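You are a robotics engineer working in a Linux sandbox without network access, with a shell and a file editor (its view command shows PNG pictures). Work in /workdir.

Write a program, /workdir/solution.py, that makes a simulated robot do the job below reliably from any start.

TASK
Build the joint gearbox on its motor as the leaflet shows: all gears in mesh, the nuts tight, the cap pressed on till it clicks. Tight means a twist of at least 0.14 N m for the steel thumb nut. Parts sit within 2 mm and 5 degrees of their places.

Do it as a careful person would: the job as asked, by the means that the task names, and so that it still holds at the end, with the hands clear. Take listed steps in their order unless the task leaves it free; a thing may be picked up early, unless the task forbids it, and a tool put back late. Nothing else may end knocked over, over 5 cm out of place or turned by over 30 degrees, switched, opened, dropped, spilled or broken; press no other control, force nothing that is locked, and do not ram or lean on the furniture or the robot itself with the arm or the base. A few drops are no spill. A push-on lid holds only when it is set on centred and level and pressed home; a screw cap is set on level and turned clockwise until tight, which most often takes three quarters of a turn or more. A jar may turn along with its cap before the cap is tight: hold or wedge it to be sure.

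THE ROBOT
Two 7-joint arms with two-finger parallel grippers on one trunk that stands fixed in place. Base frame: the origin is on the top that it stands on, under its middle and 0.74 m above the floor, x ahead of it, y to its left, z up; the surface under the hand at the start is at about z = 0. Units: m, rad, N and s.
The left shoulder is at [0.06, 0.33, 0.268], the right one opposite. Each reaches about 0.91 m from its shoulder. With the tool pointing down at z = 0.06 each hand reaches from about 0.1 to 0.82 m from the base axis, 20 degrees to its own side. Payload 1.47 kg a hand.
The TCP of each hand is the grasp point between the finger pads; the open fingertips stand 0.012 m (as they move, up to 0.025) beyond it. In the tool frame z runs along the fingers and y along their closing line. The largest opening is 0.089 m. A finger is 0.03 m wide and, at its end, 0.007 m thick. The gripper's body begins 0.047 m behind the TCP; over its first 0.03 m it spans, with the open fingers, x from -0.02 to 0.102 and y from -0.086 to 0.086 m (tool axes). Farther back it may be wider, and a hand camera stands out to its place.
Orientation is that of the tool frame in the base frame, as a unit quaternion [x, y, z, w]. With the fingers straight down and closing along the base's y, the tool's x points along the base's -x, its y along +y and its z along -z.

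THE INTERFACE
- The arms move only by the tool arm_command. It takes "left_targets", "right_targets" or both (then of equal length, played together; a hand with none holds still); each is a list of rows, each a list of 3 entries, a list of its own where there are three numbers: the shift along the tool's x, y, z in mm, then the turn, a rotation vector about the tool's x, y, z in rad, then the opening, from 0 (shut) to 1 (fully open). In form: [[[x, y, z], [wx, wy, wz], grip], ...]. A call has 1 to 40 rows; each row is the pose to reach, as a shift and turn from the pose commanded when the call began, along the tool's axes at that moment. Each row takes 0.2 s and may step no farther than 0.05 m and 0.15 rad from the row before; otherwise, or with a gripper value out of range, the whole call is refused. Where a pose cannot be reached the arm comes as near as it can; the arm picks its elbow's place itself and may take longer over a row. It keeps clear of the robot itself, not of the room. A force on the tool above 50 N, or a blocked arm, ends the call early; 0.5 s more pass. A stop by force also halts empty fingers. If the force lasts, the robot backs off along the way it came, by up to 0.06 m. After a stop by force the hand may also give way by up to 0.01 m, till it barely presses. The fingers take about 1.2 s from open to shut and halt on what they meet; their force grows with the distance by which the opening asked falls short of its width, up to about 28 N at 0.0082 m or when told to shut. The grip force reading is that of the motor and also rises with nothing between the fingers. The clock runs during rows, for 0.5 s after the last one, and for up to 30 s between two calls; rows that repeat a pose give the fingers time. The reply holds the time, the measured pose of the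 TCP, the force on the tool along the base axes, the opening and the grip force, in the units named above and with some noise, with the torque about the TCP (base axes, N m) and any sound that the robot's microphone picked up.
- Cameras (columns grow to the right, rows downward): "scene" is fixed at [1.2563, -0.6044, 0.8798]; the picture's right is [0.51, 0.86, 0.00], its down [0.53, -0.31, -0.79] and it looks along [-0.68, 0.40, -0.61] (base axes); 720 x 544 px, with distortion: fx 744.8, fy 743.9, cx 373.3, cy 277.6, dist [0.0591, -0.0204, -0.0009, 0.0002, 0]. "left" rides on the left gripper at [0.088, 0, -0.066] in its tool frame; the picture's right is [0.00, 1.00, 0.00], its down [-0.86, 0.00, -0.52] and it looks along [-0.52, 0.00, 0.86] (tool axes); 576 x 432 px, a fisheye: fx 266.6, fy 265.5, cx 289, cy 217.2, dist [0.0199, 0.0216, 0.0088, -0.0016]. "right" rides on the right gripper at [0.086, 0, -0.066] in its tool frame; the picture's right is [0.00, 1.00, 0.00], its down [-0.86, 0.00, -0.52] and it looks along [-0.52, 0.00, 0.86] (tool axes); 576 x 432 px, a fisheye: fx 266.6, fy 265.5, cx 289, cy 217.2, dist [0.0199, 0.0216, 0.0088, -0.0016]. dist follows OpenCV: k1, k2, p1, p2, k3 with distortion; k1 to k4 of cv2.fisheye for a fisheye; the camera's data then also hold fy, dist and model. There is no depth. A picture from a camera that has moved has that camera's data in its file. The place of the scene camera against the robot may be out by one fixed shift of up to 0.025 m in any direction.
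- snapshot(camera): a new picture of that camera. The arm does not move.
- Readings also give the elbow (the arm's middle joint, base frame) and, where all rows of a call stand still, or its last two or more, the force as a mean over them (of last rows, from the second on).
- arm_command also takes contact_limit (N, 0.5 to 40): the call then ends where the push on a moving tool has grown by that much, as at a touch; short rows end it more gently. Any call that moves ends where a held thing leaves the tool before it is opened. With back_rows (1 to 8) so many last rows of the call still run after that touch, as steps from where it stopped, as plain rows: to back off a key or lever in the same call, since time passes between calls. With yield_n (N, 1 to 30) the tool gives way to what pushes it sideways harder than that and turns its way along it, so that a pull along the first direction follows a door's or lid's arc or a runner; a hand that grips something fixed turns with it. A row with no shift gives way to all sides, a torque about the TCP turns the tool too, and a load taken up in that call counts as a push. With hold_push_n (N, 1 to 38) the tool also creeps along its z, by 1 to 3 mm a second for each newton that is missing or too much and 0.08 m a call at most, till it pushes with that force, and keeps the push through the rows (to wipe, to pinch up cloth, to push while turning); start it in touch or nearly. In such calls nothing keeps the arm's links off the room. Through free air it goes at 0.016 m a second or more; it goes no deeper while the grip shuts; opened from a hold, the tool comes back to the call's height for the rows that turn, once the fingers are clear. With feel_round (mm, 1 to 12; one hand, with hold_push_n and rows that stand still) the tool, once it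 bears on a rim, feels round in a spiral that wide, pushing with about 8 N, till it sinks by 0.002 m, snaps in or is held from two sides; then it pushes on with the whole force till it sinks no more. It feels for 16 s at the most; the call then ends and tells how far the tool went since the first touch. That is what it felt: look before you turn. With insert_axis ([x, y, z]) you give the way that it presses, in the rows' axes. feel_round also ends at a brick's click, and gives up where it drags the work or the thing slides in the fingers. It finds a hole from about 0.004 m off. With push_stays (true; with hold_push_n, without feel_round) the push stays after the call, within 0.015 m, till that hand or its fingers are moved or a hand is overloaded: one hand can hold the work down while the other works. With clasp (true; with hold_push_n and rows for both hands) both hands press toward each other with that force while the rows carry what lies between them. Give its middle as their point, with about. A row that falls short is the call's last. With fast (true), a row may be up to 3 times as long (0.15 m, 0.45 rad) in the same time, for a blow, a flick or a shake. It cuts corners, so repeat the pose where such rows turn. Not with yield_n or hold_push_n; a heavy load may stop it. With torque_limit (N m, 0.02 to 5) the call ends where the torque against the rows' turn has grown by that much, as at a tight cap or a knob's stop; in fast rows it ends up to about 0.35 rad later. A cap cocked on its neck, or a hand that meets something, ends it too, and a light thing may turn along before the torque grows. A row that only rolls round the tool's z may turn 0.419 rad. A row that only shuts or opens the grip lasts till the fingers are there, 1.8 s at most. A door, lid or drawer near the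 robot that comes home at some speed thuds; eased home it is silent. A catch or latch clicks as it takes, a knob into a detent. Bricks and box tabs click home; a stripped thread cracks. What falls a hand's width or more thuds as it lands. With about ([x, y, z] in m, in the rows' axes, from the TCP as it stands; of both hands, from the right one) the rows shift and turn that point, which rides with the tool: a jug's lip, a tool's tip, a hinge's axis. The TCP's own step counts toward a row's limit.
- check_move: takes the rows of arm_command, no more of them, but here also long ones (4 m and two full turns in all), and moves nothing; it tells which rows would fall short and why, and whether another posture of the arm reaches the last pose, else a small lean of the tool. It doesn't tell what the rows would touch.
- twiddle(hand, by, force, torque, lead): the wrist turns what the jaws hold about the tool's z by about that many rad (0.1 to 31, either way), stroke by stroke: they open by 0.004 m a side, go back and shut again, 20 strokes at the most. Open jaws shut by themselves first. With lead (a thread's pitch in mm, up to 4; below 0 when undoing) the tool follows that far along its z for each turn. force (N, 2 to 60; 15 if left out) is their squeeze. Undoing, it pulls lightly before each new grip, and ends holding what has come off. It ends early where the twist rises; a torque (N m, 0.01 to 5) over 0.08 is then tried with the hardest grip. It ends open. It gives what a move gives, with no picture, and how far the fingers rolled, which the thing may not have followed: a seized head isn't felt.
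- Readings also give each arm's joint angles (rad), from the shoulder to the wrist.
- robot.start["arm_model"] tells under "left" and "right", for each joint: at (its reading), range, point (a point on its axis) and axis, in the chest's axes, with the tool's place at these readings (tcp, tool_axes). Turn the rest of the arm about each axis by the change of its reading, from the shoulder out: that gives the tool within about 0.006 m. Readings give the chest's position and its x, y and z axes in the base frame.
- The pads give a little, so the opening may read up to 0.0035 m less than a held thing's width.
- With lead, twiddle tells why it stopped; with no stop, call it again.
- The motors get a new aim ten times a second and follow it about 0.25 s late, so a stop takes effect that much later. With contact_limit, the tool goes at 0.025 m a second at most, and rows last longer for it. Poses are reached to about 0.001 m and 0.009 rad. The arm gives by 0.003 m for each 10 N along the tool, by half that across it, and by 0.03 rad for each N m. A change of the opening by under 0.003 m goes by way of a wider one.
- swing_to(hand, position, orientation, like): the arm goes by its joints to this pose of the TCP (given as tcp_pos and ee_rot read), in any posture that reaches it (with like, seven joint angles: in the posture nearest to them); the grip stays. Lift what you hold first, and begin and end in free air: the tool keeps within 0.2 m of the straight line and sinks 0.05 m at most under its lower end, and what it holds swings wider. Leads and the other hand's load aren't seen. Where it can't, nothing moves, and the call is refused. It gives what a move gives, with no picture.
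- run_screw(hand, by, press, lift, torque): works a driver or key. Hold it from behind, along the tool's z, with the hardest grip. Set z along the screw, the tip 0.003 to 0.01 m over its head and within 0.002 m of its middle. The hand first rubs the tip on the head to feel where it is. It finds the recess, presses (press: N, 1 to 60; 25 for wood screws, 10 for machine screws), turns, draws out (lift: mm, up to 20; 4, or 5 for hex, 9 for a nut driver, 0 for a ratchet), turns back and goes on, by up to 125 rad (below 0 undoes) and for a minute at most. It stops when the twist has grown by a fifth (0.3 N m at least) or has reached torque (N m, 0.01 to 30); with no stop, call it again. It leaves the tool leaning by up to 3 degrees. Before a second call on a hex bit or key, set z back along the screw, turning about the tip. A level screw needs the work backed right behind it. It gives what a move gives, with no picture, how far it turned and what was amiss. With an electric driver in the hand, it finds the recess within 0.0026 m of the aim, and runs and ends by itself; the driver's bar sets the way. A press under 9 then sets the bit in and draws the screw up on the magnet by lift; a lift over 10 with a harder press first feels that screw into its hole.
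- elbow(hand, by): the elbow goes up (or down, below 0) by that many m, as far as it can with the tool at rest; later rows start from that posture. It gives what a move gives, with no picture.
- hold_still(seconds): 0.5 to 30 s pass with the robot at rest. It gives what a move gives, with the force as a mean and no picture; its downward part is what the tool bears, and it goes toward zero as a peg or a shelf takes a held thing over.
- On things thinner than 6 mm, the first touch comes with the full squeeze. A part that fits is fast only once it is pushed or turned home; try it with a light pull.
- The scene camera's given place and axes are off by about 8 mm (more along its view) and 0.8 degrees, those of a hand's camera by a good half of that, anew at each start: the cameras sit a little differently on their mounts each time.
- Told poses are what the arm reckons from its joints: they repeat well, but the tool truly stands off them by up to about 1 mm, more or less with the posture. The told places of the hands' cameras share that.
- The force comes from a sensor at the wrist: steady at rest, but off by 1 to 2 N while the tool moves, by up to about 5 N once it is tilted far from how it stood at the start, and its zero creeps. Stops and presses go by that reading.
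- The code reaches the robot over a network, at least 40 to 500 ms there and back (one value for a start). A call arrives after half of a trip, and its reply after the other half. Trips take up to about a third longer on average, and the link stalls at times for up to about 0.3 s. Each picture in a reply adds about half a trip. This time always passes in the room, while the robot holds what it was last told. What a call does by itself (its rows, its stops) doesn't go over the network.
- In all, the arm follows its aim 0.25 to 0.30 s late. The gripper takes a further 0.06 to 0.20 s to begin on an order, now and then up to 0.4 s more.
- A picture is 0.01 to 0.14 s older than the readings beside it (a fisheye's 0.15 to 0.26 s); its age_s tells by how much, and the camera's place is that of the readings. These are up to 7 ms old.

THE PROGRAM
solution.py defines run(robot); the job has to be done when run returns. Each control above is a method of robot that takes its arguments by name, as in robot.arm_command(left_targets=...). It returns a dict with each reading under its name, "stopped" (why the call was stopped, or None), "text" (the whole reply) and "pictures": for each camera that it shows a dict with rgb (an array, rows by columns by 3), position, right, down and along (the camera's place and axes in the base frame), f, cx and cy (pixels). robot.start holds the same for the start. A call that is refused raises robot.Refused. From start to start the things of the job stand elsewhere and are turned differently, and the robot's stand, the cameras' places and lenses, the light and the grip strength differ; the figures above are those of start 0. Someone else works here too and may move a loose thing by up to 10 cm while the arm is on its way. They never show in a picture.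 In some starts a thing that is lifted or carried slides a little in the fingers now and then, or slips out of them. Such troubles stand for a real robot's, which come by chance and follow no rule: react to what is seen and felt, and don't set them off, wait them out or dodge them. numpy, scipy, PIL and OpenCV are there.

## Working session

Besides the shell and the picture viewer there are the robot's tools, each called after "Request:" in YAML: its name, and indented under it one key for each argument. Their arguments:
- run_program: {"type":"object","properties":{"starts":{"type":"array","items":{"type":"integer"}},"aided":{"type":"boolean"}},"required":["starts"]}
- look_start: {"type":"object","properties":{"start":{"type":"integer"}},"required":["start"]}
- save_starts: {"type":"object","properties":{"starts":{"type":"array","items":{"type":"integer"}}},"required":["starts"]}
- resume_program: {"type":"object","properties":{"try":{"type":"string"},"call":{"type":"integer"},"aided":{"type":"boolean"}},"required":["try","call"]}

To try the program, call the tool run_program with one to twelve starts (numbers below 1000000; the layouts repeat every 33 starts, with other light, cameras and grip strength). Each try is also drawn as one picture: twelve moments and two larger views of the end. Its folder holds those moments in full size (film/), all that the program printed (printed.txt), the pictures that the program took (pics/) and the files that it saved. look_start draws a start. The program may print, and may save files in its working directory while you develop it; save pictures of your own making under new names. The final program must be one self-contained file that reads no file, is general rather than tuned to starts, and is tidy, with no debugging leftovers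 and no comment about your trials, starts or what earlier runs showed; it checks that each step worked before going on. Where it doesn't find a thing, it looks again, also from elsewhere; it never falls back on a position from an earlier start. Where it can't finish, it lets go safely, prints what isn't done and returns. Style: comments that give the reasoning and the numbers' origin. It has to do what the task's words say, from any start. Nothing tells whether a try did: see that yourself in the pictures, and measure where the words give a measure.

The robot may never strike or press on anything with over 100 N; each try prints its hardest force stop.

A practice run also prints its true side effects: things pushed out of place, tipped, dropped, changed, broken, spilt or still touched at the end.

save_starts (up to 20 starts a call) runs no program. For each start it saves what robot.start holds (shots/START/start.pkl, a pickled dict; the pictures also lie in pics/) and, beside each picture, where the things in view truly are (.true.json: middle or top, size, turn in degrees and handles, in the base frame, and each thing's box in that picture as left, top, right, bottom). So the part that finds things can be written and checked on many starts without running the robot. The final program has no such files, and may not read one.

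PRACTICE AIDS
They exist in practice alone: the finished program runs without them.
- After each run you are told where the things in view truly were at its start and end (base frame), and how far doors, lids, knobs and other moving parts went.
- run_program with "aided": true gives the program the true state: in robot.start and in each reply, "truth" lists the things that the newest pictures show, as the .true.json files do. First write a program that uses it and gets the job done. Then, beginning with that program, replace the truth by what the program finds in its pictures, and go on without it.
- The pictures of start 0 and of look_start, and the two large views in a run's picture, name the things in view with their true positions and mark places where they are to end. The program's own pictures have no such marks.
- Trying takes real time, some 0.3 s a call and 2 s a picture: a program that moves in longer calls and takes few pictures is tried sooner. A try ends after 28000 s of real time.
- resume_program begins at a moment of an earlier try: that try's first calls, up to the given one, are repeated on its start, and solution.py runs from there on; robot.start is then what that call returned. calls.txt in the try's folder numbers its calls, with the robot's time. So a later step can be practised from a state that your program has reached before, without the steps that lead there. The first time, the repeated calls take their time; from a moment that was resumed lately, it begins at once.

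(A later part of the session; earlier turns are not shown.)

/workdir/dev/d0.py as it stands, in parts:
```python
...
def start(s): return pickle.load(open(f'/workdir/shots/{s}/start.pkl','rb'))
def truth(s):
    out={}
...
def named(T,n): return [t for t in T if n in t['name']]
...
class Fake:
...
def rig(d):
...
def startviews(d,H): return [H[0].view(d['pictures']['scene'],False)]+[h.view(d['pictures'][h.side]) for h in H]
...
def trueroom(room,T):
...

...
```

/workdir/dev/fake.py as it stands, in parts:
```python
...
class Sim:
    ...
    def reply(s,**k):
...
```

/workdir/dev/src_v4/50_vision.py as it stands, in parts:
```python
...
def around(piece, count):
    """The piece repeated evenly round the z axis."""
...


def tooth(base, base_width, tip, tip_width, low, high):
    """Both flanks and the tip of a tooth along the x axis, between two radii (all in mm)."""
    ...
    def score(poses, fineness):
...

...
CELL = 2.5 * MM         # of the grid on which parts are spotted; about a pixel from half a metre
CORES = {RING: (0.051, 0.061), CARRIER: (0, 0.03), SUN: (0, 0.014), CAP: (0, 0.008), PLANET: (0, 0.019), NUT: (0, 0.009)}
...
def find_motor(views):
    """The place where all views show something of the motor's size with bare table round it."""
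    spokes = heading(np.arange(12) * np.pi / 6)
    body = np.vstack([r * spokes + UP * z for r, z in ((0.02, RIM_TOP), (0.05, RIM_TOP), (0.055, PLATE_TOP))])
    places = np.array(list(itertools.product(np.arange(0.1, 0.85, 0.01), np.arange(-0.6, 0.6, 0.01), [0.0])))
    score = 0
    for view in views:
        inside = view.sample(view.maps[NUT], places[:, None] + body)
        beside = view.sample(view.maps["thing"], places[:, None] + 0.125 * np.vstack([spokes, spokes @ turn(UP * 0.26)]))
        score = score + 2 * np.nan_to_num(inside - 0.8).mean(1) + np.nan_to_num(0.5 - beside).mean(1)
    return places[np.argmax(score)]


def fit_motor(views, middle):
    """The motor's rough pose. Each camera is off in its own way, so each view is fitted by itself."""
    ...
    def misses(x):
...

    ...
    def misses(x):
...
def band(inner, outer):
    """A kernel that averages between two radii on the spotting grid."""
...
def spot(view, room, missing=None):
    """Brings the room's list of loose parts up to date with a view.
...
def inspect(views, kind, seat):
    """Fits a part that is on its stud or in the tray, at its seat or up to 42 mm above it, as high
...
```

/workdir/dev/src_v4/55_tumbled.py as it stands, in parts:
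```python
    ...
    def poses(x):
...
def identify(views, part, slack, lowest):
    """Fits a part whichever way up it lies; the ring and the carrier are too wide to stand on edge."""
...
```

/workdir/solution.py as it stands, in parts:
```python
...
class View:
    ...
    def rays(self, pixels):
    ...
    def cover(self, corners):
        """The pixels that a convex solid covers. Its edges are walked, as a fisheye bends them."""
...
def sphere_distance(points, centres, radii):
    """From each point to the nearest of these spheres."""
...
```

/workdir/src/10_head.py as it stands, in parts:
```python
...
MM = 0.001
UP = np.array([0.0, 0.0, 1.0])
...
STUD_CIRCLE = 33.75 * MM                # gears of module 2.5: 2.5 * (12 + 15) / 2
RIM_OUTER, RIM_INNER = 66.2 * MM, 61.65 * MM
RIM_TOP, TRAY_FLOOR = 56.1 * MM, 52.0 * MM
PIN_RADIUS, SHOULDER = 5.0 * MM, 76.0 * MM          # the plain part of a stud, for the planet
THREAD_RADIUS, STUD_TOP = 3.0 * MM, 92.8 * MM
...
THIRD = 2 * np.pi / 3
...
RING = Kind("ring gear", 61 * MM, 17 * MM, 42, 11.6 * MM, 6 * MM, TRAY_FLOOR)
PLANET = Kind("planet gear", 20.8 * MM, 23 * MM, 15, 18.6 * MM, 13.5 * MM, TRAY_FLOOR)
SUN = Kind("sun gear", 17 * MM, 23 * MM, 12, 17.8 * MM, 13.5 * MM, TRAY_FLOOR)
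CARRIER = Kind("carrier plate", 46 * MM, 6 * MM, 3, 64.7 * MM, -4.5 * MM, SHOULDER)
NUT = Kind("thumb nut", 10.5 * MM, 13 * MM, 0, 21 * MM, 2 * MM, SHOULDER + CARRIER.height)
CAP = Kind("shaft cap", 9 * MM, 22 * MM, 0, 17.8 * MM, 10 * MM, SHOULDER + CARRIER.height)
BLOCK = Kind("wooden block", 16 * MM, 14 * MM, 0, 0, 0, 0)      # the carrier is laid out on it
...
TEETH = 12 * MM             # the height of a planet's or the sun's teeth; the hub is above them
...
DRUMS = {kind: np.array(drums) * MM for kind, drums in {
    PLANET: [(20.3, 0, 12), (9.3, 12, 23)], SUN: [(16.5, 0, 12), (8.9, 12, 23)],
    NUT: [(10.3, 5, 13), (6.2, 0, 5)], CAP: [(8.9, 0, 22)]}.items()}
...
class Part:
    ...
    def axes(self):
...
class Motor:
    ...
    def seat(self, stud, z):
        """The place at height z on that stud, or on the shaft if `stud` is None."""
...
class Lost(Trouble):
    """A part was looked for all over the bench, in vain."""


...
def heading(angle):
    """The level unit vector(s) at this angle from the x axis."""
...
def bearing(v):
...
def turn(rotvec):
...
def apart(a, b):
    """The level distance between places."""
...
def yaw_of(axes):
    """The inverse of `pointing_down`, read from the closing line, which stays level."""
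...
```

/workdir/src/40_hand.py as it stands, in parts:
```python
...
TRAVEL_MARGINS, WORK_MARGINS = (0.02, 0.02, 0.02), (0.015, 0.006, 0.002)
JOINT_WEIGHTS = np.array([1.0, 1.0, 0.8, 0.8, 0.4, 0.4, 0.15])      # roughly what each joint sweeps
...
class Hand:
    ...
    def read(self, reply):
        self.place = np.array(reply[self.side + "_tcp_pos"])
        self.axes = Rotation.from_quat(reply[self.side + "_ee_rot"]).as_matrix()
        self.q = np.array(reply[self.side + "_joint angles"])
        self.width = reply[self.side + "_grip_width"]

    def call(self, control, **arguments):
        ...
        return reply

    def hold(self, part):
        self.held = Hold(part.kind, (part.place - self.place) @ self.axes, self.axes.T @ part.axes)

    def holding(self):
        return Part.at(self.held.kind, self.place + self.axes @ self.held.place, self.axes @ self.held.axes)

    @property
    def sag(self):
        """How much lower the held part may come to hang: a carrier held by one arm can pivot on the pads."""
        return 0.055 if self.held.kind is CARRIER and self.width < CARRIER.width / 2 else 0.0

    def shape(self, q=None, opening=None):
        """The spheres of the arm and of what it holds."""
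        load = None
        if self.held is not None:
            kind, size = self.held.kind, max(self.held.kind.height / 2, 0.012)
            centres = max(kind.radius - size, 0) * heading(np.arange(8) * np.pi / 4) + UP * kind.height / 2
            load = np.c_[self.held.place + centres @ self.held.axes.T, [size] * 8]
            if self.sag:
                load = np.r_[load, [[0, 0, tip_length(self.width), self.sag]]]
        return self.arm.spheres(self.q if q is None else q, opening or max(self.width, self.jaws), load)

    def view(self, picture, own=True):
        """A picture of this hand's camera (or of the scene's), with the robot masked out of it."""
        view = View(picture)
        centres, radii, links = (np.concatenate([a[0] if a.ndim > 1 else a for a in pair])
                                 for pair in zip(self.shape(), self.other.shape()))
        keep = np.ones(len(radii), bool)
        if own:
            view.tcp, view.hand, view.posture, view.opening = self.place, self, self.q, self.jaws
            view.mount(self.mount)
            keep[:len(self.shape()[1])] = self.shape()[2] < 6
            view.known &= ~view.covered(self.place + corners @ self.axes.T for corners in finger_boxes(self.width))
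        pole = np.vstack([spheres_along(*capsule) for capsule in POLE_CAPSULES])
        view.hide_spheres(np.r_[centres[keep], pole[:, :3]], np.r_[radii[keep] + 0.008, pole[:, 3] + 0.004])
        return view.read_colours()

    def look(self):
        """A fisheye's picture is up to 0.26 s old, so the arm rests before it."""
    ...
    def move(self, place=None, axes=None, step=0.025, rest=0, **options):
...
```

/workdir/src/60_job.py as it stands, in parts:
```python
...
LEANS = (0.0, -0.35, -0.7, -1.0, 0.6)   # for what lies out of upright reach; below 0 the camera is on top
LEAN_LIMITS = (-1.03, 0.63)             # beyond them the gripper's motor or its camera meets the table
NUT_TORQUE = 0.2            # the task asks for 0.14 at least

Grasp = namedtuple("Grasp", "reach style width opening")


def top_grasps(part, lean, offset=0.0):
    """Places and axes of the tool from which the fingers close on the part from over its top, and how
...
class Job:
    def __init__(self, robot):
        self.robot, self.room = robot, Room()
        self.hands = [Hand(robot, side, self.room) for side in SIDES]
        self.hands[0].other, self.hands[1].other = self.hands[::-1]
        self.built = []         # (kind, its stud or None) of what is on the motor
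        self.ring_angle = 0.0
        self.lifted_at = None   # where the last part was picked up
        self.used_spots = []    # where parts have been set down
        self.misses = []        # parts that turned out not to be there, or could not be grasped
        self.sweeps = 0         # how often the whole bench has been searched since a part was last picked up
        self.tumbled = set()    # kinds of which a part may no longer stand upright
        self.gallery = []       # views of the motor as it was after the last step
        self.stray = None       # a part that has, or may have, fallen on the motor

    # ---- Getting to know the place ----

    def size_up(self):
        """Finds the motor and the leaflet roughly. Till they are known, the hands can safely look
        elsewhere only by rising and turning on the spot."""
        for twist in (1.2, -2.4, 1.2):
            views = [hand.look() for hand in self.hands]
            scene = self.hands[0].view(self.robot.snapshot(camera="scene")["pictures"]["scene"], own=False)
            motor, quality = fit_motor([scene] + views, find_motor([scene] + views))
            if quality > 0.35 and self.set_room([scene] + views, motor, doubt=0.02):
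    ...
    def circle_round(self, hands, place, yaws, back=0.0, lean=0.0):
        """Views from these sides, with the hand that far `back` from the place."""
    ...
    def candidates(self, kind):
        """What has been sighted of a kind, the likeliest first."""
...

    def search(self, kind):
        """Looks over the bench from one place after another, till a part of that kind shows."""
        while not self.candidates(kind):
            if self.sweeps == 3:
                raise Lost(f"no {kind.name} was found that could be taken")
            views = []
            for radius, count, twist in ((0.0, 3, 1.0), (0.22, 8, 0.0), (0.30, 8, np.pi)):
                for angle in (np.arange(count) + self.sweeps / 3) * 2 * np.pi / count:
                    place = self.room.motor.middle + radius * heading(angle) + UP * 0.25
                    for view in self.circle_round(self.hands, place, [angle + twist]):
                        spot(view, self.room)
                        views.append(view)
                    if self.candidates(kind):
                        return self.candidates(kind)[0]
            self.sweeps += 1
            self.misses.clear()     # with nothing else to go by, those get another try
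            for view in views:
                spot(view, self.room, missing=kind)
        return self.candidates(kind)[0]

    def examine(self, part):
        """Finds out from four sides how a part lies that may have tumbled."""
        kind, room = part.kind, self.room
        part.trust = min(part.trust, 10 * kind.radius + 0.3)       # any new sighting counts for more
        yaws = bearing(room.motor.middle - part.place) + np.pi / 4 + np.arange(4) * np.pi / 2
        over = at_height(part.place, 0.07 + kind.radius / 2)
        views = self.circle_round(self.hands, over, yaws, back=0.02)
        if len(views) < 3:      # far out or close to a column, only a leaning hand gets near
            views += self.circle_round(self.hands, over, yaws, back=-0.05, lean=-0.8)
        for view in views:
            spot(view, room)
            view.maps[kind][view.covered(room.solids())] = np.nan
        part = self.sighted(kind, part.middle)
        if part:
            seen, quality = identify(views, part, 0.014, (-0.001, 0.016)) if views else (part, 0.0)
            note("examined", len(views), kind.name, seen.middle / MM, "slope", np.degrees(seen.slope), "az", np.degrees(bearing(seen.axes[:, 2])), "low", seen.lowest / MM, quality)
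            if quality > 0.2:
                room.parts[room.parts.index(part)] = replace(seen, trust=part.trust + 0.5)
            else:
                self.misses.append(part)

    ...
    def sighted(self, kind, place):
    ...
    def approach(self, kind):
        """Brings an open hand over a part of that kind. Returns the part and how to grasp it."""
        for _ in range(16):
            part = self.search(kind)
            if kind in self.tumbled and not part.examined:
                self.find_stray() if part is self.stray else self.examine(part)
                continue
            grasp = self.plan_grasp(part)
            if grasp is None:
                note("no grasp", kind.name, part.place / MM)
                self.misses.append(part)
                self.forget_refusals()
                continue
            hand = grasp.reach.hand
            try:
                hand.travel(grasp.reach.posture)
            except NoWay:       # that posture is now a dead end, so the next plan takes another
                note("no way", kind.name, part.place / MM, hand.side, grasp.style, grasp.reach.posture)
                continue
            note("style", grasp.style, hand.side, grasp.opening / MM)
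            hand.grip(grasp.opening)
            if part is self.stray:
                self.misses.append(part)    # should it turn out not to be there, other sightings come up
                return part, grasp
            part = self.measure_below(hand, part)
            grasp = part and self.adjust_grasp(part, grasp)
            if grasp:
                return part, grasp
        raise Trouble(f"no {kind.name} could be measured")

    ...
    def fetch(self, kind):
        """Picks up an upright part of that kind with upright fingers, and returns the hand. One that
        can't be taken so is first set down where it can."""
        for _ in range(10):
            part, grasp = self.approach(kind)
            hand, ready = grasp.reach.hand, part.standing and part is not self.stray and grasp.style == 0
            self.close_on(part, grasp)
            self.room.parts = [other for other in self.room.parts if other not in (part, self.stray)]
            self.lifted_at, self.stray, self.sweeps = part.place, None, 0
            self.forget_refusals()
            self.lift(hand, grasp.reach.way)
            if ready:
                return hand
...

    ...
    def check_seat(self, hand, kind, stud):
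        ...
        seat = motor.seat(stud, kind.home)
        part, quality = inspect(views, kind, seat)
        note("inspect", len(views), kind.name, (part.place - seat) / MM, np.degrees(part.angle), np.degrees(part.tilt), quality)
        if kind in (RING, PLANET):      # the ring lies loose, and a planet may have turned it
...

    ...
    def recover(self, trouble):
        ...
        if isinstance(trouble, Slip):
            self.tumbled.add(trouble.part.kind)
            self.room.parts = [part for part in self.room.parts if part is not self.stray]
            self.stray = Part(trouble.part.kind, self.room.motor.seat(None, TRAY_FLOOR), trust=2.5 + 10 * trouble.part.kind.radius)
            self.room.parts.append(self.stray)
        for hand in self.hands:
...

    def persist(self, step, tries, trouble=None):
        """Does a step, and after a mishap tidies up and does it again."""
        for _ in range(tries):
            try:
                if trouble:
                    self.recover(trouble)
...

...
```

```bash
cd /workdir; python - <<'E'
def sub(f,a,b,n=1):
    s=open(f).read(); assert s.count(a)==n,(f,a,s.count(a)); open(f,'w').write(s.replace(a,b))
H,J,D='src/40_hand.py','src/60_job.py','src/10_head.py'
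sub(H,'''        self.width = reply[self.side + "_grip_width"]
''','''        self.width, self.time = reply[self.side + "_grip_width"], reply["t"]
''')
sub(D,'''"""A part was looked for all over the bench, in vain."""''','''"""No part to go on with was found in time, so trying again is of no use."""''')
sub(J,'''NUT_TORQUE = 0.2            # the task asks for 0.14 at least
''','''NUT_TORQUE = 0.2            # the task asks for 0.14 at least
PATIENCE = 900              # for getting hold of one part; a search of the whole bench takes about 150 s
''')
sub(J,'''        self.sweeps = 0         # how often the whole bench has been searched since a part was last picked up
''','''        self.sweeps = 0         # how often the whole bench has been searched
        self.step_began = 0.0   # by the robot's clock
''')
sub(J,'''    # ---- Getting to know the place ----
''','''    @property
    def time(self):
        return max(hand.time for hand in self.hands)

    def mind_time(self, kind):
        if self.time > self.step_began + PATIENCE:
            raise Lost(f"no {kind.name} was found that could be taken")

    # ---- Getting to know the place ----
''')
sub(J,'''            if self.sweeps == 3:
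                raise Lost(f"no {kind.name} was found that could be taken")
            views = []
''','''            views = []
''')
sub(J,'''                    place = self.room.motor.middle + radius * heading(angle) + UP * 0.25
''','''                    self.mind_time(kind)
                    place = self.room.motor.middle + radius * heading(angle) + UP * 0.25
''')
sub(J,'''        for _ in range(16):
            part = self.search(kind)
''','''        for _ in range(16):
            self.mind_time(kind)
            part = self.search(kind)
''')
sub(J,'''self.lifted_at, self.stray, self.sweeps = part.place, None, 0''','''self.lifted_at, self.stray = part.place, None''')
sub(J,'''        for _ in range(tries):
            try:
                if trouble:''','''        self.step_began = self.time
        for _ in range(tries):
            try:
                if trouble:''')
E
dev/final.sh; python -m py_compile solution.py && awk 'length>120{print FILENAME": "FNR": "$0}' solution.py; cat src/55_tumbled.py; sed -i 's/o=dict(stopped=None,text=.., *\*\*k)/o=dict(stopped=None,text="",t=0.,**k)/' dev/fake.py; grep -n "o=dict" dev/fake.py; grep -c examined runs/035_start59/notes.txt; sed -n '/t1153 /,/t2419/p' runs/035_start59/notes.txt | head; awk '$2>1150 && $2<1330' runs/035_start59/calls.txt | awk '{printf "%s:%s ",$2,substr($4,1,4)}' | head -c 1500
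```

```text
solution.py: 771:                 result = np.minimum(result, (sphere_distance(centres, theirs[0], their_radii) - radii - 0.02)[:, links >= 2])
solution.py: 863:         cost = 100 * (np.maximum(0.2 - gaps, 0) ** 2).sum(1) + np.linalg.norm((options - self.q) * JOINT_WEIGHTS, axis=1) / 10
solution.py: 921:         return [(kind, around(tooth(*flanks, 0, 12), kind.repeats)), ("bright", around(tooth(*flanks, 12, 12), kind.repeats)),
solution.py: 958:     pose = poses[np.argmax(np.concatenate([score(some, 1.0) for some in np.array_split(poses, 1 + len(poses) // 2000)]))]
solution.py: 990: CORES = {RING: (0.051, 0.061), CARRIER: (0, 0.03), SUN: (0, 0.014), CAP: (0, 0.008), PLANET: (0, 0.019), NUT: (0, 0.009)}
solution.py: 992: MOTOR_EDGES = np.vstack([piece for _, piece in MOTOR_PIECES])[:, [0, 1, 2, 3, 4, 5, 7, 7]]      # the upper ones show best
solution.py: 1012:         beside = view.sample(view.maps["thing"], places[:, None] + 0.125 * np.vstack([spokes, spokes @ turn(UP * 0.26)]))
solution.py: 1234:         shown &= rays[:, 2] > 2 * np.where(wall > 0, slant * (depth - nearest) * outward * wall ** 2, climb * axes[:, 2:])
solution.py: 1325:         filled = cv2.filter2D(agreed.astype(np.float32), -1, band(*CORES[kind])) * (apart(places, motor.middle) < farthest)
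solution.py: 1331:             view.maps[kind][view.cover(motor.seat(None, RIM_TOP) + RIM_OUTER * heading(np.arange(16) * np.pi / 8))] = np.nan
solution.py: 1411:         styles += [top_grasps(part, lean) for lean in LEANS] + [top_grasps(part, 0.0, offset) for offset in (0.01, -0.01)]
solution.py: 1641:         if kind is CARRIER and seen.standing and seen.place[2] > 0 and all(other.kind is not BLOCK for other in room.parts):
solution.py: 1754:         spots = room.motor.middle + np.array(list(itertools.product(steps, steps, [0]))) @ turn(UP * room.motor.square).T
solution.py: 1800:             drums += [(stud, radius, kind.home + top - 0.002 * (top == TEETH)) for radius, _, top in DRUMS.get(kind, ())]
solution.py: 1877:             hand.move(hand.aim[0] - UP * max(hand.holding().place[2] - RING.home + 0.001, 0), step=0.002, contact_limit=8)
solution.py: 1947:         views = [hand.look()] + self.circle_round([hand], motor.seat(None, 0.16), yaw_of(hand.axes) + THIRD * np.array([1, 2]))
solution.py: 1997:             self.stray = Part(trouble.part.kind, self.room.motor.seat(None, TRAY_FLOOR), trust=2.5 + 10 * trouble.part.kind.radius)
solution.py: 2008:             for view in self.circle_round(self.hands, middle, bearing(self.room.motor.middle - middle) + np.array([0, 2, -2])):

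# ================================== Parts that may lie any way up ==================================

def cast(origin, rays, kind, poses):
    """For each pose (rows) and ray (columns): whether it sees the part's own colour, and whether its
    bore. Polished steel shows the table's colour wherever it mirrors the ray downward."""
    axes = turn(np.c_[poses[:, 4:], np.zeros(len(poses))])[:, :, 2]
    start, rays, axes = (array.astype(np.float32) for array in (origin - poses[:, :3], rays, axes))
    level, climb = (start * axes).sum(1, keepdims=True), axes @ rays.T + 1e-7   # along the part's axis
    slant = 1.0001 - climb ** 2
    nearest = (level * climb - start @ rays.T) / slant      # how far on the ray passes the axis
    miss = (start ** 2).sum(1, keepdims=True) - level ** 2 - slant * nearest ** 2       # and by how much, squared
    depth, wall = np.ones_like(climb), np.zeros_like(climb)
    for radius, low, high in DRUMS[kind].tolist():
        half, ends = np.sqrt(np.maximum(radius ** 2 - miss, 0) / slant), ((low - level) / climb, (high - level) / climb)
        enter = np.maximum(nearest - half, np.minimum(*ends))
        hit = (enter < np.minimum(nearest + half, np.maximum(*ends))) & (enter < depth)
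        depth, wall = np.where(hit, enter, depth), np.where(hit, (enter == nearest - half) / np.float32(radius), wall)
    bore = (wall == 0) & (miss + slant * (depth - nearest) ** 2 < BORES[kind] ** 2) & ((climb > 0) | (kind is not CAP))
    shown = (depth < 1) & ~bore
    if kind is NUT:
        outward = start[:, 2:] + depth * rays[:, 2] - (level + depth * climb) * axes[:, 2:]
        shown &= rays[:, 2] > 2 * np.where(wall > 0, slant * (depth - nearest) * outward * wall ** 2, climb * axes[:, 2:])
    return shown, bore


def drum_score(views, part, slack):
    """A function that scores poses of a small part: up to 1 for each ray that meets it, by how well
    the view there agrees. It is scaled by the number of such rays in an average pose."""
    kind, patches = part.kind, []
    size = np.hypot(kind.radius, kind.height / 2)
    steps = np.linspace(-1, 1, 44) * (size + slack)
    for view in views:
        across = turn(np.cross(view.axes[:, 2], unit(part.middle - view.place))) @ view.axes[:, :2]
        points = part.middle + np.dstack(np.meshgrid(steps, steps)).reshape(-1, 2) @ across.T
        colour, bright = (view.sample(view.maps[key], points) for key in (kind, "bright"))
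        usual = np.median(bright[colour > 0.5]) if (colour > 0.5).any() else np.nan
        gains = [2 * colour - 1, np.clip((usual - bright) / 0.2, 0, 3) - 1 + 0 * colour]      # a bore is darker by 0.4
        patches.append((view.place, unit(points - view.place), np.nan_to_num(gains)))
    count = len(views) * 2 * (size / (steps[1] - steps[0])) ** 2
    return lambda poses: sum(marks @ gain for origin, rays, gains in patches
                             for marks, gain in zip(cast(origin, rays, kind, poses), gains)) / count


def outline_score(views, part, slack):
    """A function that scores poses of the ring or the carrier by the mean contrast of its outline."""
    kind = part.kind
    outline = OUTLINES[kind][0][1]
    if kind is RING:
        outline = np.r_[circle(RING.radius, 0, RING.height), circle(0.053, 0, RING.height, hole=True)]
    return lambda poses: np.mean([np.nan_to_num(contrast(view, kind, outline, poses, reach))
                                  for view in views for reach in (slack / 3, slack / 6)], (0, 2))


def fit_pose(views, part, slack, lowest, bands):
    """Fits a part within `slack` of where it is thought to be, with its lowest point in the range
    `lowest` and its axis in one of the `bands`: ranges of bearing and tilt. The bands are fitted one
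    by one, as a part looks much the same either way up. Returns it and how well it fits."""
    def poses(x):
        tilts = x[4][:, None] * heading(x[3] + np.pi / 2)
        axes = turn(tilts)[:, :, 2]
        middles = np.c_[x[0], x[1], x[2] + kind.underside(axes[:, 2])]
        return np.c_[middles - axes * kind.height / 2, x[5], tilts[:, :2]]

    kind = part.kind
    score = (drum_score if kind in DRUMS else outline_score)(views, part, slack + np.ptp(lowest) / 4)
    where = [*np.add.outer(part.middle[:2], [-slack, slack]), lowest]
    spin = part.angle + np.array([-1.2, 1.2]) * (kind is CARRIER)
    best = min((differential_evolution(lambda x: -score(poses(x)), [*where, *band, spin], popsize=10, maxiter=40, tol=0,
                                       recombination=0.9, seed=0, vectorized=True, updating="deferred", polish=False)
                for band in bands), key=lambda fit: fit.fun)
    return replace(Part.posed(kind, poses(best.x[:, None])[0]), trust=part.trust, examined=True), -best.fun


def band_round(axis):
    return np.add.outer([bearing(axis), np.arccos(np.clip(axis[2], -1, 1))], [-0.3, 0.3])


def identify(views, part, slack, lowest):
    """Fits a part whichever way up it lies; the ring and the carrier are too wide to stand on edge."""
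    edges = np.radians([0, 25, 70, 110, 155, 180] if part.kind in DRUMS else [0, 15, 50])
    part, _ = fit_pose(views, part, slack, lowest, [((-3.6, 3.6), tilts) for tilts in zip(edges, edges[1:])])
    bands = [band_round(way * part.axes[:, 2]) for way in ((1, -1) if part.kind in DRUMS else (1,))]
    return fit_pose(views, part, 0.003, np.clip(part.lowest + np.array([-0.004, 0.004]), *lowest), bands)


def track(view, part):
    """Fits an examined part anew to one view, for where it lies; how it lies is taken as it was."""
    return fit_pose([view], part, 0.006, [part.lowest] * 2, [[band_round(part.axes[:, 2])[0], [part.slope] * 2]])


def keep_changes(view, before, kind):
    """Leaves in a kind's map only what has changed since an earlier view from the same pose."""
    points, change = view.on_level(view.grid, RING.home + TEETH), 0
    for key, unit_change in (("green", 0.12), ("blue", 0.1), ("bright", 0.35)):
        old, new = np.nan_to_num(before.sample(before.maps[key], points)), view.maps[key]
        beyond = np.maximum(new - ndimage.maximum_filter(old, 3), ndimage.minimum_filter(old, 3) - new)
        change = np.maximum(change, beyond / unit_change)
    view.maps[kind] = view.maps[kind] * np.clip(2 * change - 0.5, 0, 1).astype(np.float32)


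def find_fallen(pairs, kind, motor):
    """Finds a part that has fallen on or beside the motor, from pairs of views after and before."""
    views = [view for view, _ in pairs]
    for view, before in pairs:
        keep_changes(view, before, kind)
    cells = np.arange(-0.125, 0.125, CELL)
    fits = []
    floor = TRAY_FLOOR - (0.001 if kind in DRUMS else 0.008)        # a wide part may hang over the rim
    for levels, farthest in ((np.arange(floor, 0.1, 0.005), RIM_OUTER), ((-0.001, PLATE_TOP), np.inf)):
        places = motor.middle + np.stack(np.meshgrid(cells, cells, np.add(levels, kind.height / 2)), -1)
        seen = np.array([view.sample(view.maps[kind], places) for view in views])
        agreed = np.nansum(seen, 0) / np.maximum(np.isfinite(seen).sum(0), 1)
        filled = cv2.filter2D(agreed.astype(np.float32), -1, band(*CORES[kind])) * (apart(places, motor.middle) < farthest)
        middle = places.reshape(-1, 3)[filled.argmax()]
        if filled.max() > 0.25:
            lowest = np.clip(middle[2] - kind.height / 2 + np.array([-0.02, 0.01]), levels[0], levels[-1])
            fits.append(identify(views, Part(kind, middle - UP * kind.height / 2), 0.006 + kind.radius / 4, lowest))
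        for view in views:      # the tray hides what lies lower
            view.maps[kind][view.cover(motor.seat(None, RIM_TOP) + RIM_OUTER * heading(np.arange(16) * np.pi / 8))] = np.nan
    return max(fits, key=lambda fit: fit[1], default=(None, 0.0))
12:        o=dict(stopped=None,text="",t=0.,**k)
26
t1153 inspect 3 thumb nut [ 0.5 -0.3 -0.1] 0.00 [0. 0.] 0.45
t2419 TROUBLE no thumb nut could be measured
1151.3:swin 1152.7:hold 1153.2:snap 1157.2:swin 1160.3:swin 1161.7:hold 1162.2:snap 1166.2:swin 1167.6:hold 1168.0:snap 1172.0:swin 1173.4:hold 1173.8:snap 1181.5:swin 1182.9:hold 1183.3:snap 1185.4:swin 1186.9:hold 1187.3:snap 1189.7:swin 1191.2:hold 1191.6:snap 1194.8:swin 1196.2:hold 1196.7:snap 1199.2:swin 1201.2:swin 1202.6:hold 1203.1:snap 1205.5:swin 1206.9:hold 1207.4:snap 1210.2:swin 1212.3:swin 1214.4:swin 1216.5:swin 1217.9:hold 1218.4:snap 1226.0:swin 1227.5:hold 1227.9:snap 1233.8:swin 1235.2:hold 1235.7:snap 1239.5:swin 1241.0:hold 1241.5:snap 1244.6:swin 1246.2:hold 1246.6:snap 1251.0:swin 1254.1:swin 1257.2:swin 1260.3:swin 1261.8:hold 1262.2:snap 1264.6:swin 1266.0:hold 1266.5:snap 1269.7:swin 1271.1:hold 1271.5:snap 1274.0:swin 1276.0:swin 1277.5:hold 1277.9:snap 1281.1:swin 1283.2:swin 1284.6:hold 1285.0:snap 1287.7:swin 1289.8:swin 1291.9:swin 1293.9:swin 1295.4:hold 1295.8:snap 1304.9:swin 1306.4:hold 1306.8:snap 1312.7:swin 1314.2:hold 1314.6:snap 1318.5:swin 1320.0:hold 1320.4:snap 1323.5:swin 1325.0:hold 1325.4:snap 1329.9:swin 
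```

```bash
cd /workdir; python - <<'E'
def sub(f,a,b,n=1):
    s=open(f).read(); assert s.count(a)==n,(f,a,s.count(a)); open(f,'w').write(s.replace(a,b))
H,J,D,V,T='src/40_hand.py','src/60_job.py','src/10_head.py','src/50_vision.py','src/55_tumbled.py'
s=open(J).read(); a=s.index('    def search(self, kind):'); b=s.index('    def examine(self, part):')
s=s[:a]+'''    def search(self, kind):
        """Looks over the bench from one place after another, till a part of that kind shows. After a
        false alarm it goes on where it left off; each sweep is turned a little against the last."""
        while not self.candidates(kind):
            if self.sweeps == 3 or self.overdue:
                raise Lost(kind)
            radius, angle, twist = LOOKOUTS[len(self.swept)]
            angle += self.sweeps * np.pi / 12
            place = self.room.motor.middle + radius * heading(angle) + UP * 0.25
            self.swept.append(self.circle_round(self.hands, place, [angle + twist]))
            for view in self.swept[-1]:
                spot(view, self.room)
            if len(self.swept) == len(LOOKOUTS):
                views, self.swept, self.sweeps = sum(self.swept, []), [], self.sweeps + 1
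                if not self.candidates(kind):
                    self.misses.clear()     # with nothing else to go by, those get another try
                    for view in views:
                        spot(view, self.room, missing=kind)
        return self.candidates(kind)[0]

'''+s[b:]
open(J,'w').write(s)
sub(J,'''    @property
    def time(self):
        return max(hand.time for hand in self.hands)

    def mind_time(self, kind):
        if self.time > self.step_began + PATIENCE:
            raise Lost(f"no {kind.name} was found that could be taken")
''','''    @property
    def time(self):
        return max(hand.time for hand in self.hands)

    @property
    def overdue(self):
        return self.time > self.step_began + PATIENCE
''')
sub(J,'''            self.mind_time(kind)
            part = self.search(kind)
''','''            if self.overdue:
                raise Lost(kind)
            part = self.search(kind)
''')
sub(D,'''    """No part to go on with was found in time, so trying again is of no use."""
''','''    """The search for a part has been given up, so trying again is of no use."""

    def __init__(self, kind):
        super().__init__(f"no {kind.name} was found that could be taken")
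''')
sub(J,'''        self.sweeps = 0         # how often the whole bench has been searched
''','''        self.sweeps = 0         # how often the whole bench has been searched since a part was last picked up
        self.swept = []         # the views from each lookout of the sweep under way
''')
sub(J,'''            self.lifted_at, self.stray = part.place, None
''','''            self.lifted_at, self.stray, self.sweeps, self.swept = part.place, None, 0, []
''')
sub(J,'''

Grasp = namedtuple(''','''
# Where to search from: how far and which way from the motor, and how the camera is turned against that.
LOOKOUTS = [(radius, index * 2 * np.pi / count, twist)
            for radius, count, twist in ((0.0, 3, 1.0), (0.22, 8, 0.0), (0.30, 8, np.pi)) for index in range(count)]

Grasp = namedtuple(''')
sub(J,'''        part = self.sighted(kind, part.middle)
        if part:
            seen, quality = identify(views, part, 0.014, (-0.001, 0.016)) if views else (part, 0.0)
''','''        sighting, part = part, self.sighted(kind, part.middle)
        if part is None:
            self.misses.append(sighting)
        else:
            seen, quality = identify(views, part, 0.014, (-0.001, 0.016)) if views else (part, 0.0)
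''')
# ---- long lines ----
sub(H,'''                result = np.minimum(result, (sphere_distance(centres, theirs[0], their_radii) - radii - 0.02)[:, links >= 2])
''','''                gaps = sphere_distance(centres, theirs[0], their_radii) - radii
                result = np.minimum(result, gaps[:, links >= 2] - TRAVEL_MARGINS[0])
''')
sub(H,'''        cost = 100 * (np.maximum(0.2 - gaps, 0) ** 2).sum(1) + np.linalg.norm((options - self.q) * JOINT_WEIGHTS, axis=1) / 10
''','''        cost = (100 * (np.maximum(0.2 - gaps, 0) ** 2).sum(1)
                + np.linalg.norm((options - self.q) * JOINT_WEIGHTS, axis=1) / 10)
''')
sub(V,'''        return [(kind, around(tooth(*flanks, 0, 12), kind.repeats)), ("bright", around(tooth(*flanks, 12, 12), kind.repeats)),
''','''        return [(kind, around(tooth(*flanks, 0, 12), kind.repeats)),
                ("bright", around(tooth(*flanks, 12, 12), kind.repeats)),
''')
sub(V,'''    pose = poses[np.argmax(np.concatenate([score(some, 1.0) for some in np.array_split(poses, 1 + len(poses) // 2000)]))]
''','''    scores = [score(some, 1.0) for some in np.array_split(poses, 1 + len(poses) // 2000)]
    pose = poses[np.argmax(np.concatenate(scores))]
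''')
sub(V,'''CORES = {RING: (0.051, 0.061), CARRIER: (0, 0.03), SUN: (0, 0.014), CAP: (0, 0.008), PLANET: (0, 0.019), NUT: (0, 0.009)}
''','''CORES = {RING: (0.051, 0.061), CARRIER: (0, 0.03), SUN: (0, 0.014),     # the radii between which a part's
         CAP: (0, 0.008), PLANET: (0, 0.019), NUT: (0, 0.009)}          # colour shows from above
''')
sub(V,'''[:, [0, 1, 2, 3, 4, 5, 7, 7]]      # the upper ones show best''','''[:, [0, 1, 2, 3, 4, 5, 7, 7]]   # upper ones show best''')
sub(V,'''    places = np.array(list(itertools.product(np.arange(0.1, 0.85, 0.01),''','''    round_it = 0.125 * heading(np.arange(24) * np.pi / 12)
    places = np.array(list(itertools.product(np.arange(0.1, 0.85, 0.01),''')
sub(V,'''places[:, None] + 0.125 * np.vstack([spokes, spokes @ turn(UP * 0.26)]))''','''places[:, None] + round_it)''')
sub(T,'''        shown &= rays[:, 2] > 2 * np.where(wall > 0, slant * (depth - nearest) * outward * wall ** 2, climb * axes[:, 2:])
''','''        bounce = np.where(wall > 0, slant * (depth - nearest) * outward * wall ** 2, climb * axes[:, 2:])
        shown &= rays[:, 2] > 2 * bounce
''')
sub(T,'''        filled = cv2.filter2D(agreed.astype(np.float32), -1, band(*CORES[kind])) * (apart(places, motor.middle) < farthest)
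''','''        filled = cv2.filter2D(agreed.astype(np.float32), -1, band(*CORES[kind]))
        filled *= apart(places, motor.middle) < farthest
''')
sub(T,'''            view.maps[kind][view.cover(motor.seat(None, RIM_TOP) + RIM_OUTER * heading(np.arange(16) * np.pi / 8))] = np.nan
''','''            view.maps[kind][view.cover(rim)] = np.nan
''')
sub(T,'''    cells = np.arange(-0.125, 0.125, CELL)
''','''    cells = np.arange(-0.125, 0.125, CELL)
    rim = motor.seat(None, RIM_TOP) + RIM_OUTER * heading(np.arange(16) * np.pi / 8)
''')
sub(J,'''        styles += [top_grasps(part, lean) for lean in LEANS] + [top_grasps(part, 0.0, offset) for offset in (0.01, -0.01)]
''','''        styles += [top_grasps(part, lean) for lean in LEANS]
        styles += [top_grasps(part, 0.0, offset) for offset in (0.01, -0.01)]
''')
sub(J,'''        if kind is CARRIER and seen.standing and seen.place[2] > 0 and all(other.kind is not BLOCK for other in room.parts):
''','''        on_block = kind is CARRIER and seen.standing and seen.place[2] > 0
        if on_block and all(other.kind is not BLOCK for other in room.parts):
''')
sub(J,'''        spots = room.motor.middle + np.array(list(itertools.product(steps, steps, [0]))) @ turn(UP * room.motor.square).T
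''','''        grid = np.array(list(itertools.product(steps, steps, [0])))
        spots = room.motor.middle + grid @ turn(UP * room.motor.square).T
''')
sub(J,'''            drums += [(stud, radius, kind.home + top - 0.002 * (top == TEETH)) for radius, _, top in DRUMS.get(kind, ())]
''','''            for radius, _, top in DRUMS.get(kind, ()):
                drums.append((stud, radius, kind.home + top - 0.002 * (top == TEETH)))
''')
sub(J,'''            hand.move(hand.aim[0] - UP * max(hand.holding().place[2] - RING.home + 0.001, 0), step=0.002, contact_limit=8)
''','''            rest = max(hand.holding().place[2] - RING.home + 0.001, 0)
            hand.move(hand.aim[0] - UP * rest, step=0.002, contact_limit=8)
''')
sub(J,'''        views = [hand.look()] + self.circle_round([hand], motor.seat(None, 0.16), yaw_of(hand.axes) + THIRD * np.array([1, 2]))
''','''        views, yaws = [hand.look()], yaw_of(hand.axes) + THIRD * np.array([1, 2])
        views += self.circle_round([hand], motor.seat(None, 0.16), yaws)
''')
sub(J,'''            self.tumbled.add(trouble.part.kind)
            self.room.parts = [part for part in self.room.parts if part is not self.stray]
            self.stray = Part(trouble.part.kind, self.room.motor.seat(None, TRAY_FLOOR), trust=2.5 + 10 * trouble.part.kind.radius)
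''','''            kind = trouble.part.kind    # it must not be built in, so the motor is the first place to look
            self.tumbled.add(kind)
            self.room.parts = [part for part in self.room.parts if part is not self.stray]
            self.stray = Part(kind, self.room.motor.seat(None, TRAY_FLOOR), trust=2.5 + 10 * kind.radius)
''')
sub(J,'''            for view in self.circle_round(self.hands, middle, bearing(self.room.motor.middle - middle) + np.array([0, 2, -2])):
''','''            yaws = bearing(self.room.motor.middle - middle) + np.array([0, 2, -2])
            for view in self.circle_round(self.hands, middle, yaws):
''')
E
dev/final.sh; python -m py_compile solution.py && awk 'length>120{print FILENAME": "FNR": "$0}' solution.py; grep -n -i -E "note|start [0-9]|trial|debug|truth|open\(" solution.py
python - <<'E'
import ast,builtins,symtable
src=open('/workdir/solution.py').read(); tree=ast.parse(src)
loads={n.id for n in ast.walk(tree) if isinstance(n,ast.Name) and isinstance(n.ctx,ast.Load)}; attrs={n.attr for n in ast.walk(tree) if isinstance(n,ast.Attribute) and isinstance(n.ctx,ast.Load)}
top=symtable.symtable(src,'s','exec'); G={s.get_name() for s in top.get_symbols() if s.is_assigned() or s.is_imported() or s.is_namespace()}
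print('unused globals',G-loads)
def walk(t):
    for s in t.get_symbols():
        if s.is_global() and s.get_name() not in G and not hasattr(builtins,s.get_name()): print('UNDEFINED',t.get_name(),s.get_name())
    for c in t.get_children(): walk(c)
walk(top)
for f in ast.walk(tree):
    if isinstance(f,ast.FunctionDef):
        L={n.id for n in ast.walk(f) if isinstance(n,ast.Name) and isinstance(n.ctx,ast.Load)}; S={n.id for n in ast.walk(f) if isinstance(n,ast.Name) and isinstance(n.ctx,ast.Store)}|{a.arg for a in f.args.args}
        if S-L-{'_','self'}: print('unused local',f.name,S-L-{'_','self'})
        if f.name not in loads|attrs and not f.name.startswith('__'): print('unused def',f.name)
print('unused attrs',{n.attr for n in ast.walk(tree) if isinstance(n,ast.Attribute) and isinstance(n.ctx,ast.Store)}-attrs)
E
```

```text
unused globals {'_', 'RIM_INNER'}
unused local view {'links'}
unused local check_seat {'quality'}
unused attrs set()
```

```bash
cd /workdir; python - <<'E'
def sub(f,a,b,n=1):
    s=open(f).read(); assert s.count(a)==n,(f,a,s.count(a)); open(f,'w').write(s.replace(a,b))
H,J,D,V,T='src/40_hand.py','src/60_job.py','src/10_head.py','src/50_vision.py','src/55_tumbled.py'
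sub(D,'''RIM_OUTER, RIM_INNER = 66.2 * MM, 61.65 * MM
RIM_TOP, TRAY_FLOOR = 56.1 * MM, 52.0 * MM
''','''RIM_OUTER, RIM_TOP, TRAY_FLOOR = 66.2 * MM, 56.1 * MM, 52.0 * MM
''')
sub(H,'''        centres, radii, links = (np.concatenate([a[0] if a.ndim > 1 else a for a in pair])
                                 for pair in zip(self.shape(), self.other.shape()))
        keep = np.ones(len(radii), bool)
''','''        ((mine,), my_radii, links), ((theirs,), their_radii, _) = self.shape(), self.other.shape()
        centres, radii = np.r_[mine, theirs], np.r_[my_radii, their_radii]
        keep = np.ones(len(radii), bool)
''')
sub(H,'''keep[:len(self.shape()[1])] = self.shape()[2] < 6''','''keep[:len(links)] = links < 6''')
sub(J,'''        part, quality = inspect(views, kind, seat)
''','''        part, _ = inspect(views, kind, seat)
''')
sub(J,'''np.degrees(part.angle), np.degrees(part.tilt), quality)''','''np.degrees(part.angle), np.degrees(part.tilt), _)''')
E
dev/mk.sh; cat > dev/g16.py <<'E'
from d0 import *
sol.note=lambda *a:None
for st in (3,12,20):
    d=start(st); room,H=rig(d); V=startviews(d,H); m,q=fit_motor(V,find_motor(V)); print(st,m.middle,q,named(truth(st),'motor')[0]['centre'],[v.known.mean().round(2) for v in V])
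# search bookkeeping
job=Job(Fake(start(3))); trueroom(job.room,truth(3)); job.room.parts=[]; n=[0]
def cr(h,p,y,**k): n[0]+=1; return []
job.circle_round=cr
try: job.search(NUT)
except Lost as e: print(e,n,job.sweeps)
E
cd dev; python g16.py; OMP_NUM_THREADS=1 python fake.py 3 13 26 | cut -c1-120; cd ..; dev/final.sh; python -m py_compile solution.py; cp solution.py dev/final_v1.py; wc -l solution.py
```

```text
3 [0.282 0.116 0.   ] 0.6974570934589093 [0.28, 0.12, 0.047] [np.float64(0.74), np.float64(0.69), np.float64(0.69)]
12 [0.531 0.031 0.   ] 0.6702801631047175 [0.53, 0.03, 0.047] [np.float64(0.85), np.float64(0.69), np.float64(0.68)]
20 [ 0.381 -0.144  0.   ] 0.701259026160607 [0.396, -0.141, 0.047] [np.float64(0.75), np.float64(0.69), np.float64(0.69)]
no thumb nut was found that could be taken [57] 3
The gearbox is built.
3 seen 10 built 10 {'swing': 58, 'rows': 1187, 'look': 83} sweep 99 6s rrrrrllllrrllll ['2', '1', '2', '1', '1'] rooms [
The gearbox is built.
13 seen 10 built 10 {'swing': 56, 'rows': 999, 'look': 79} sweep 98 3s llrrrrrrlrrrr ['1', '1', '1'] rooms ['5.0', '2.7'
The gearbox is built.
26 seen 10 built 10 {'swing': 62, 'rows': 903, 'look': 77} sweep 104 5s llrlllllllrr ['2', '1'] rooms ['5.9', '1.4', '3.
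2074 solution.py
```

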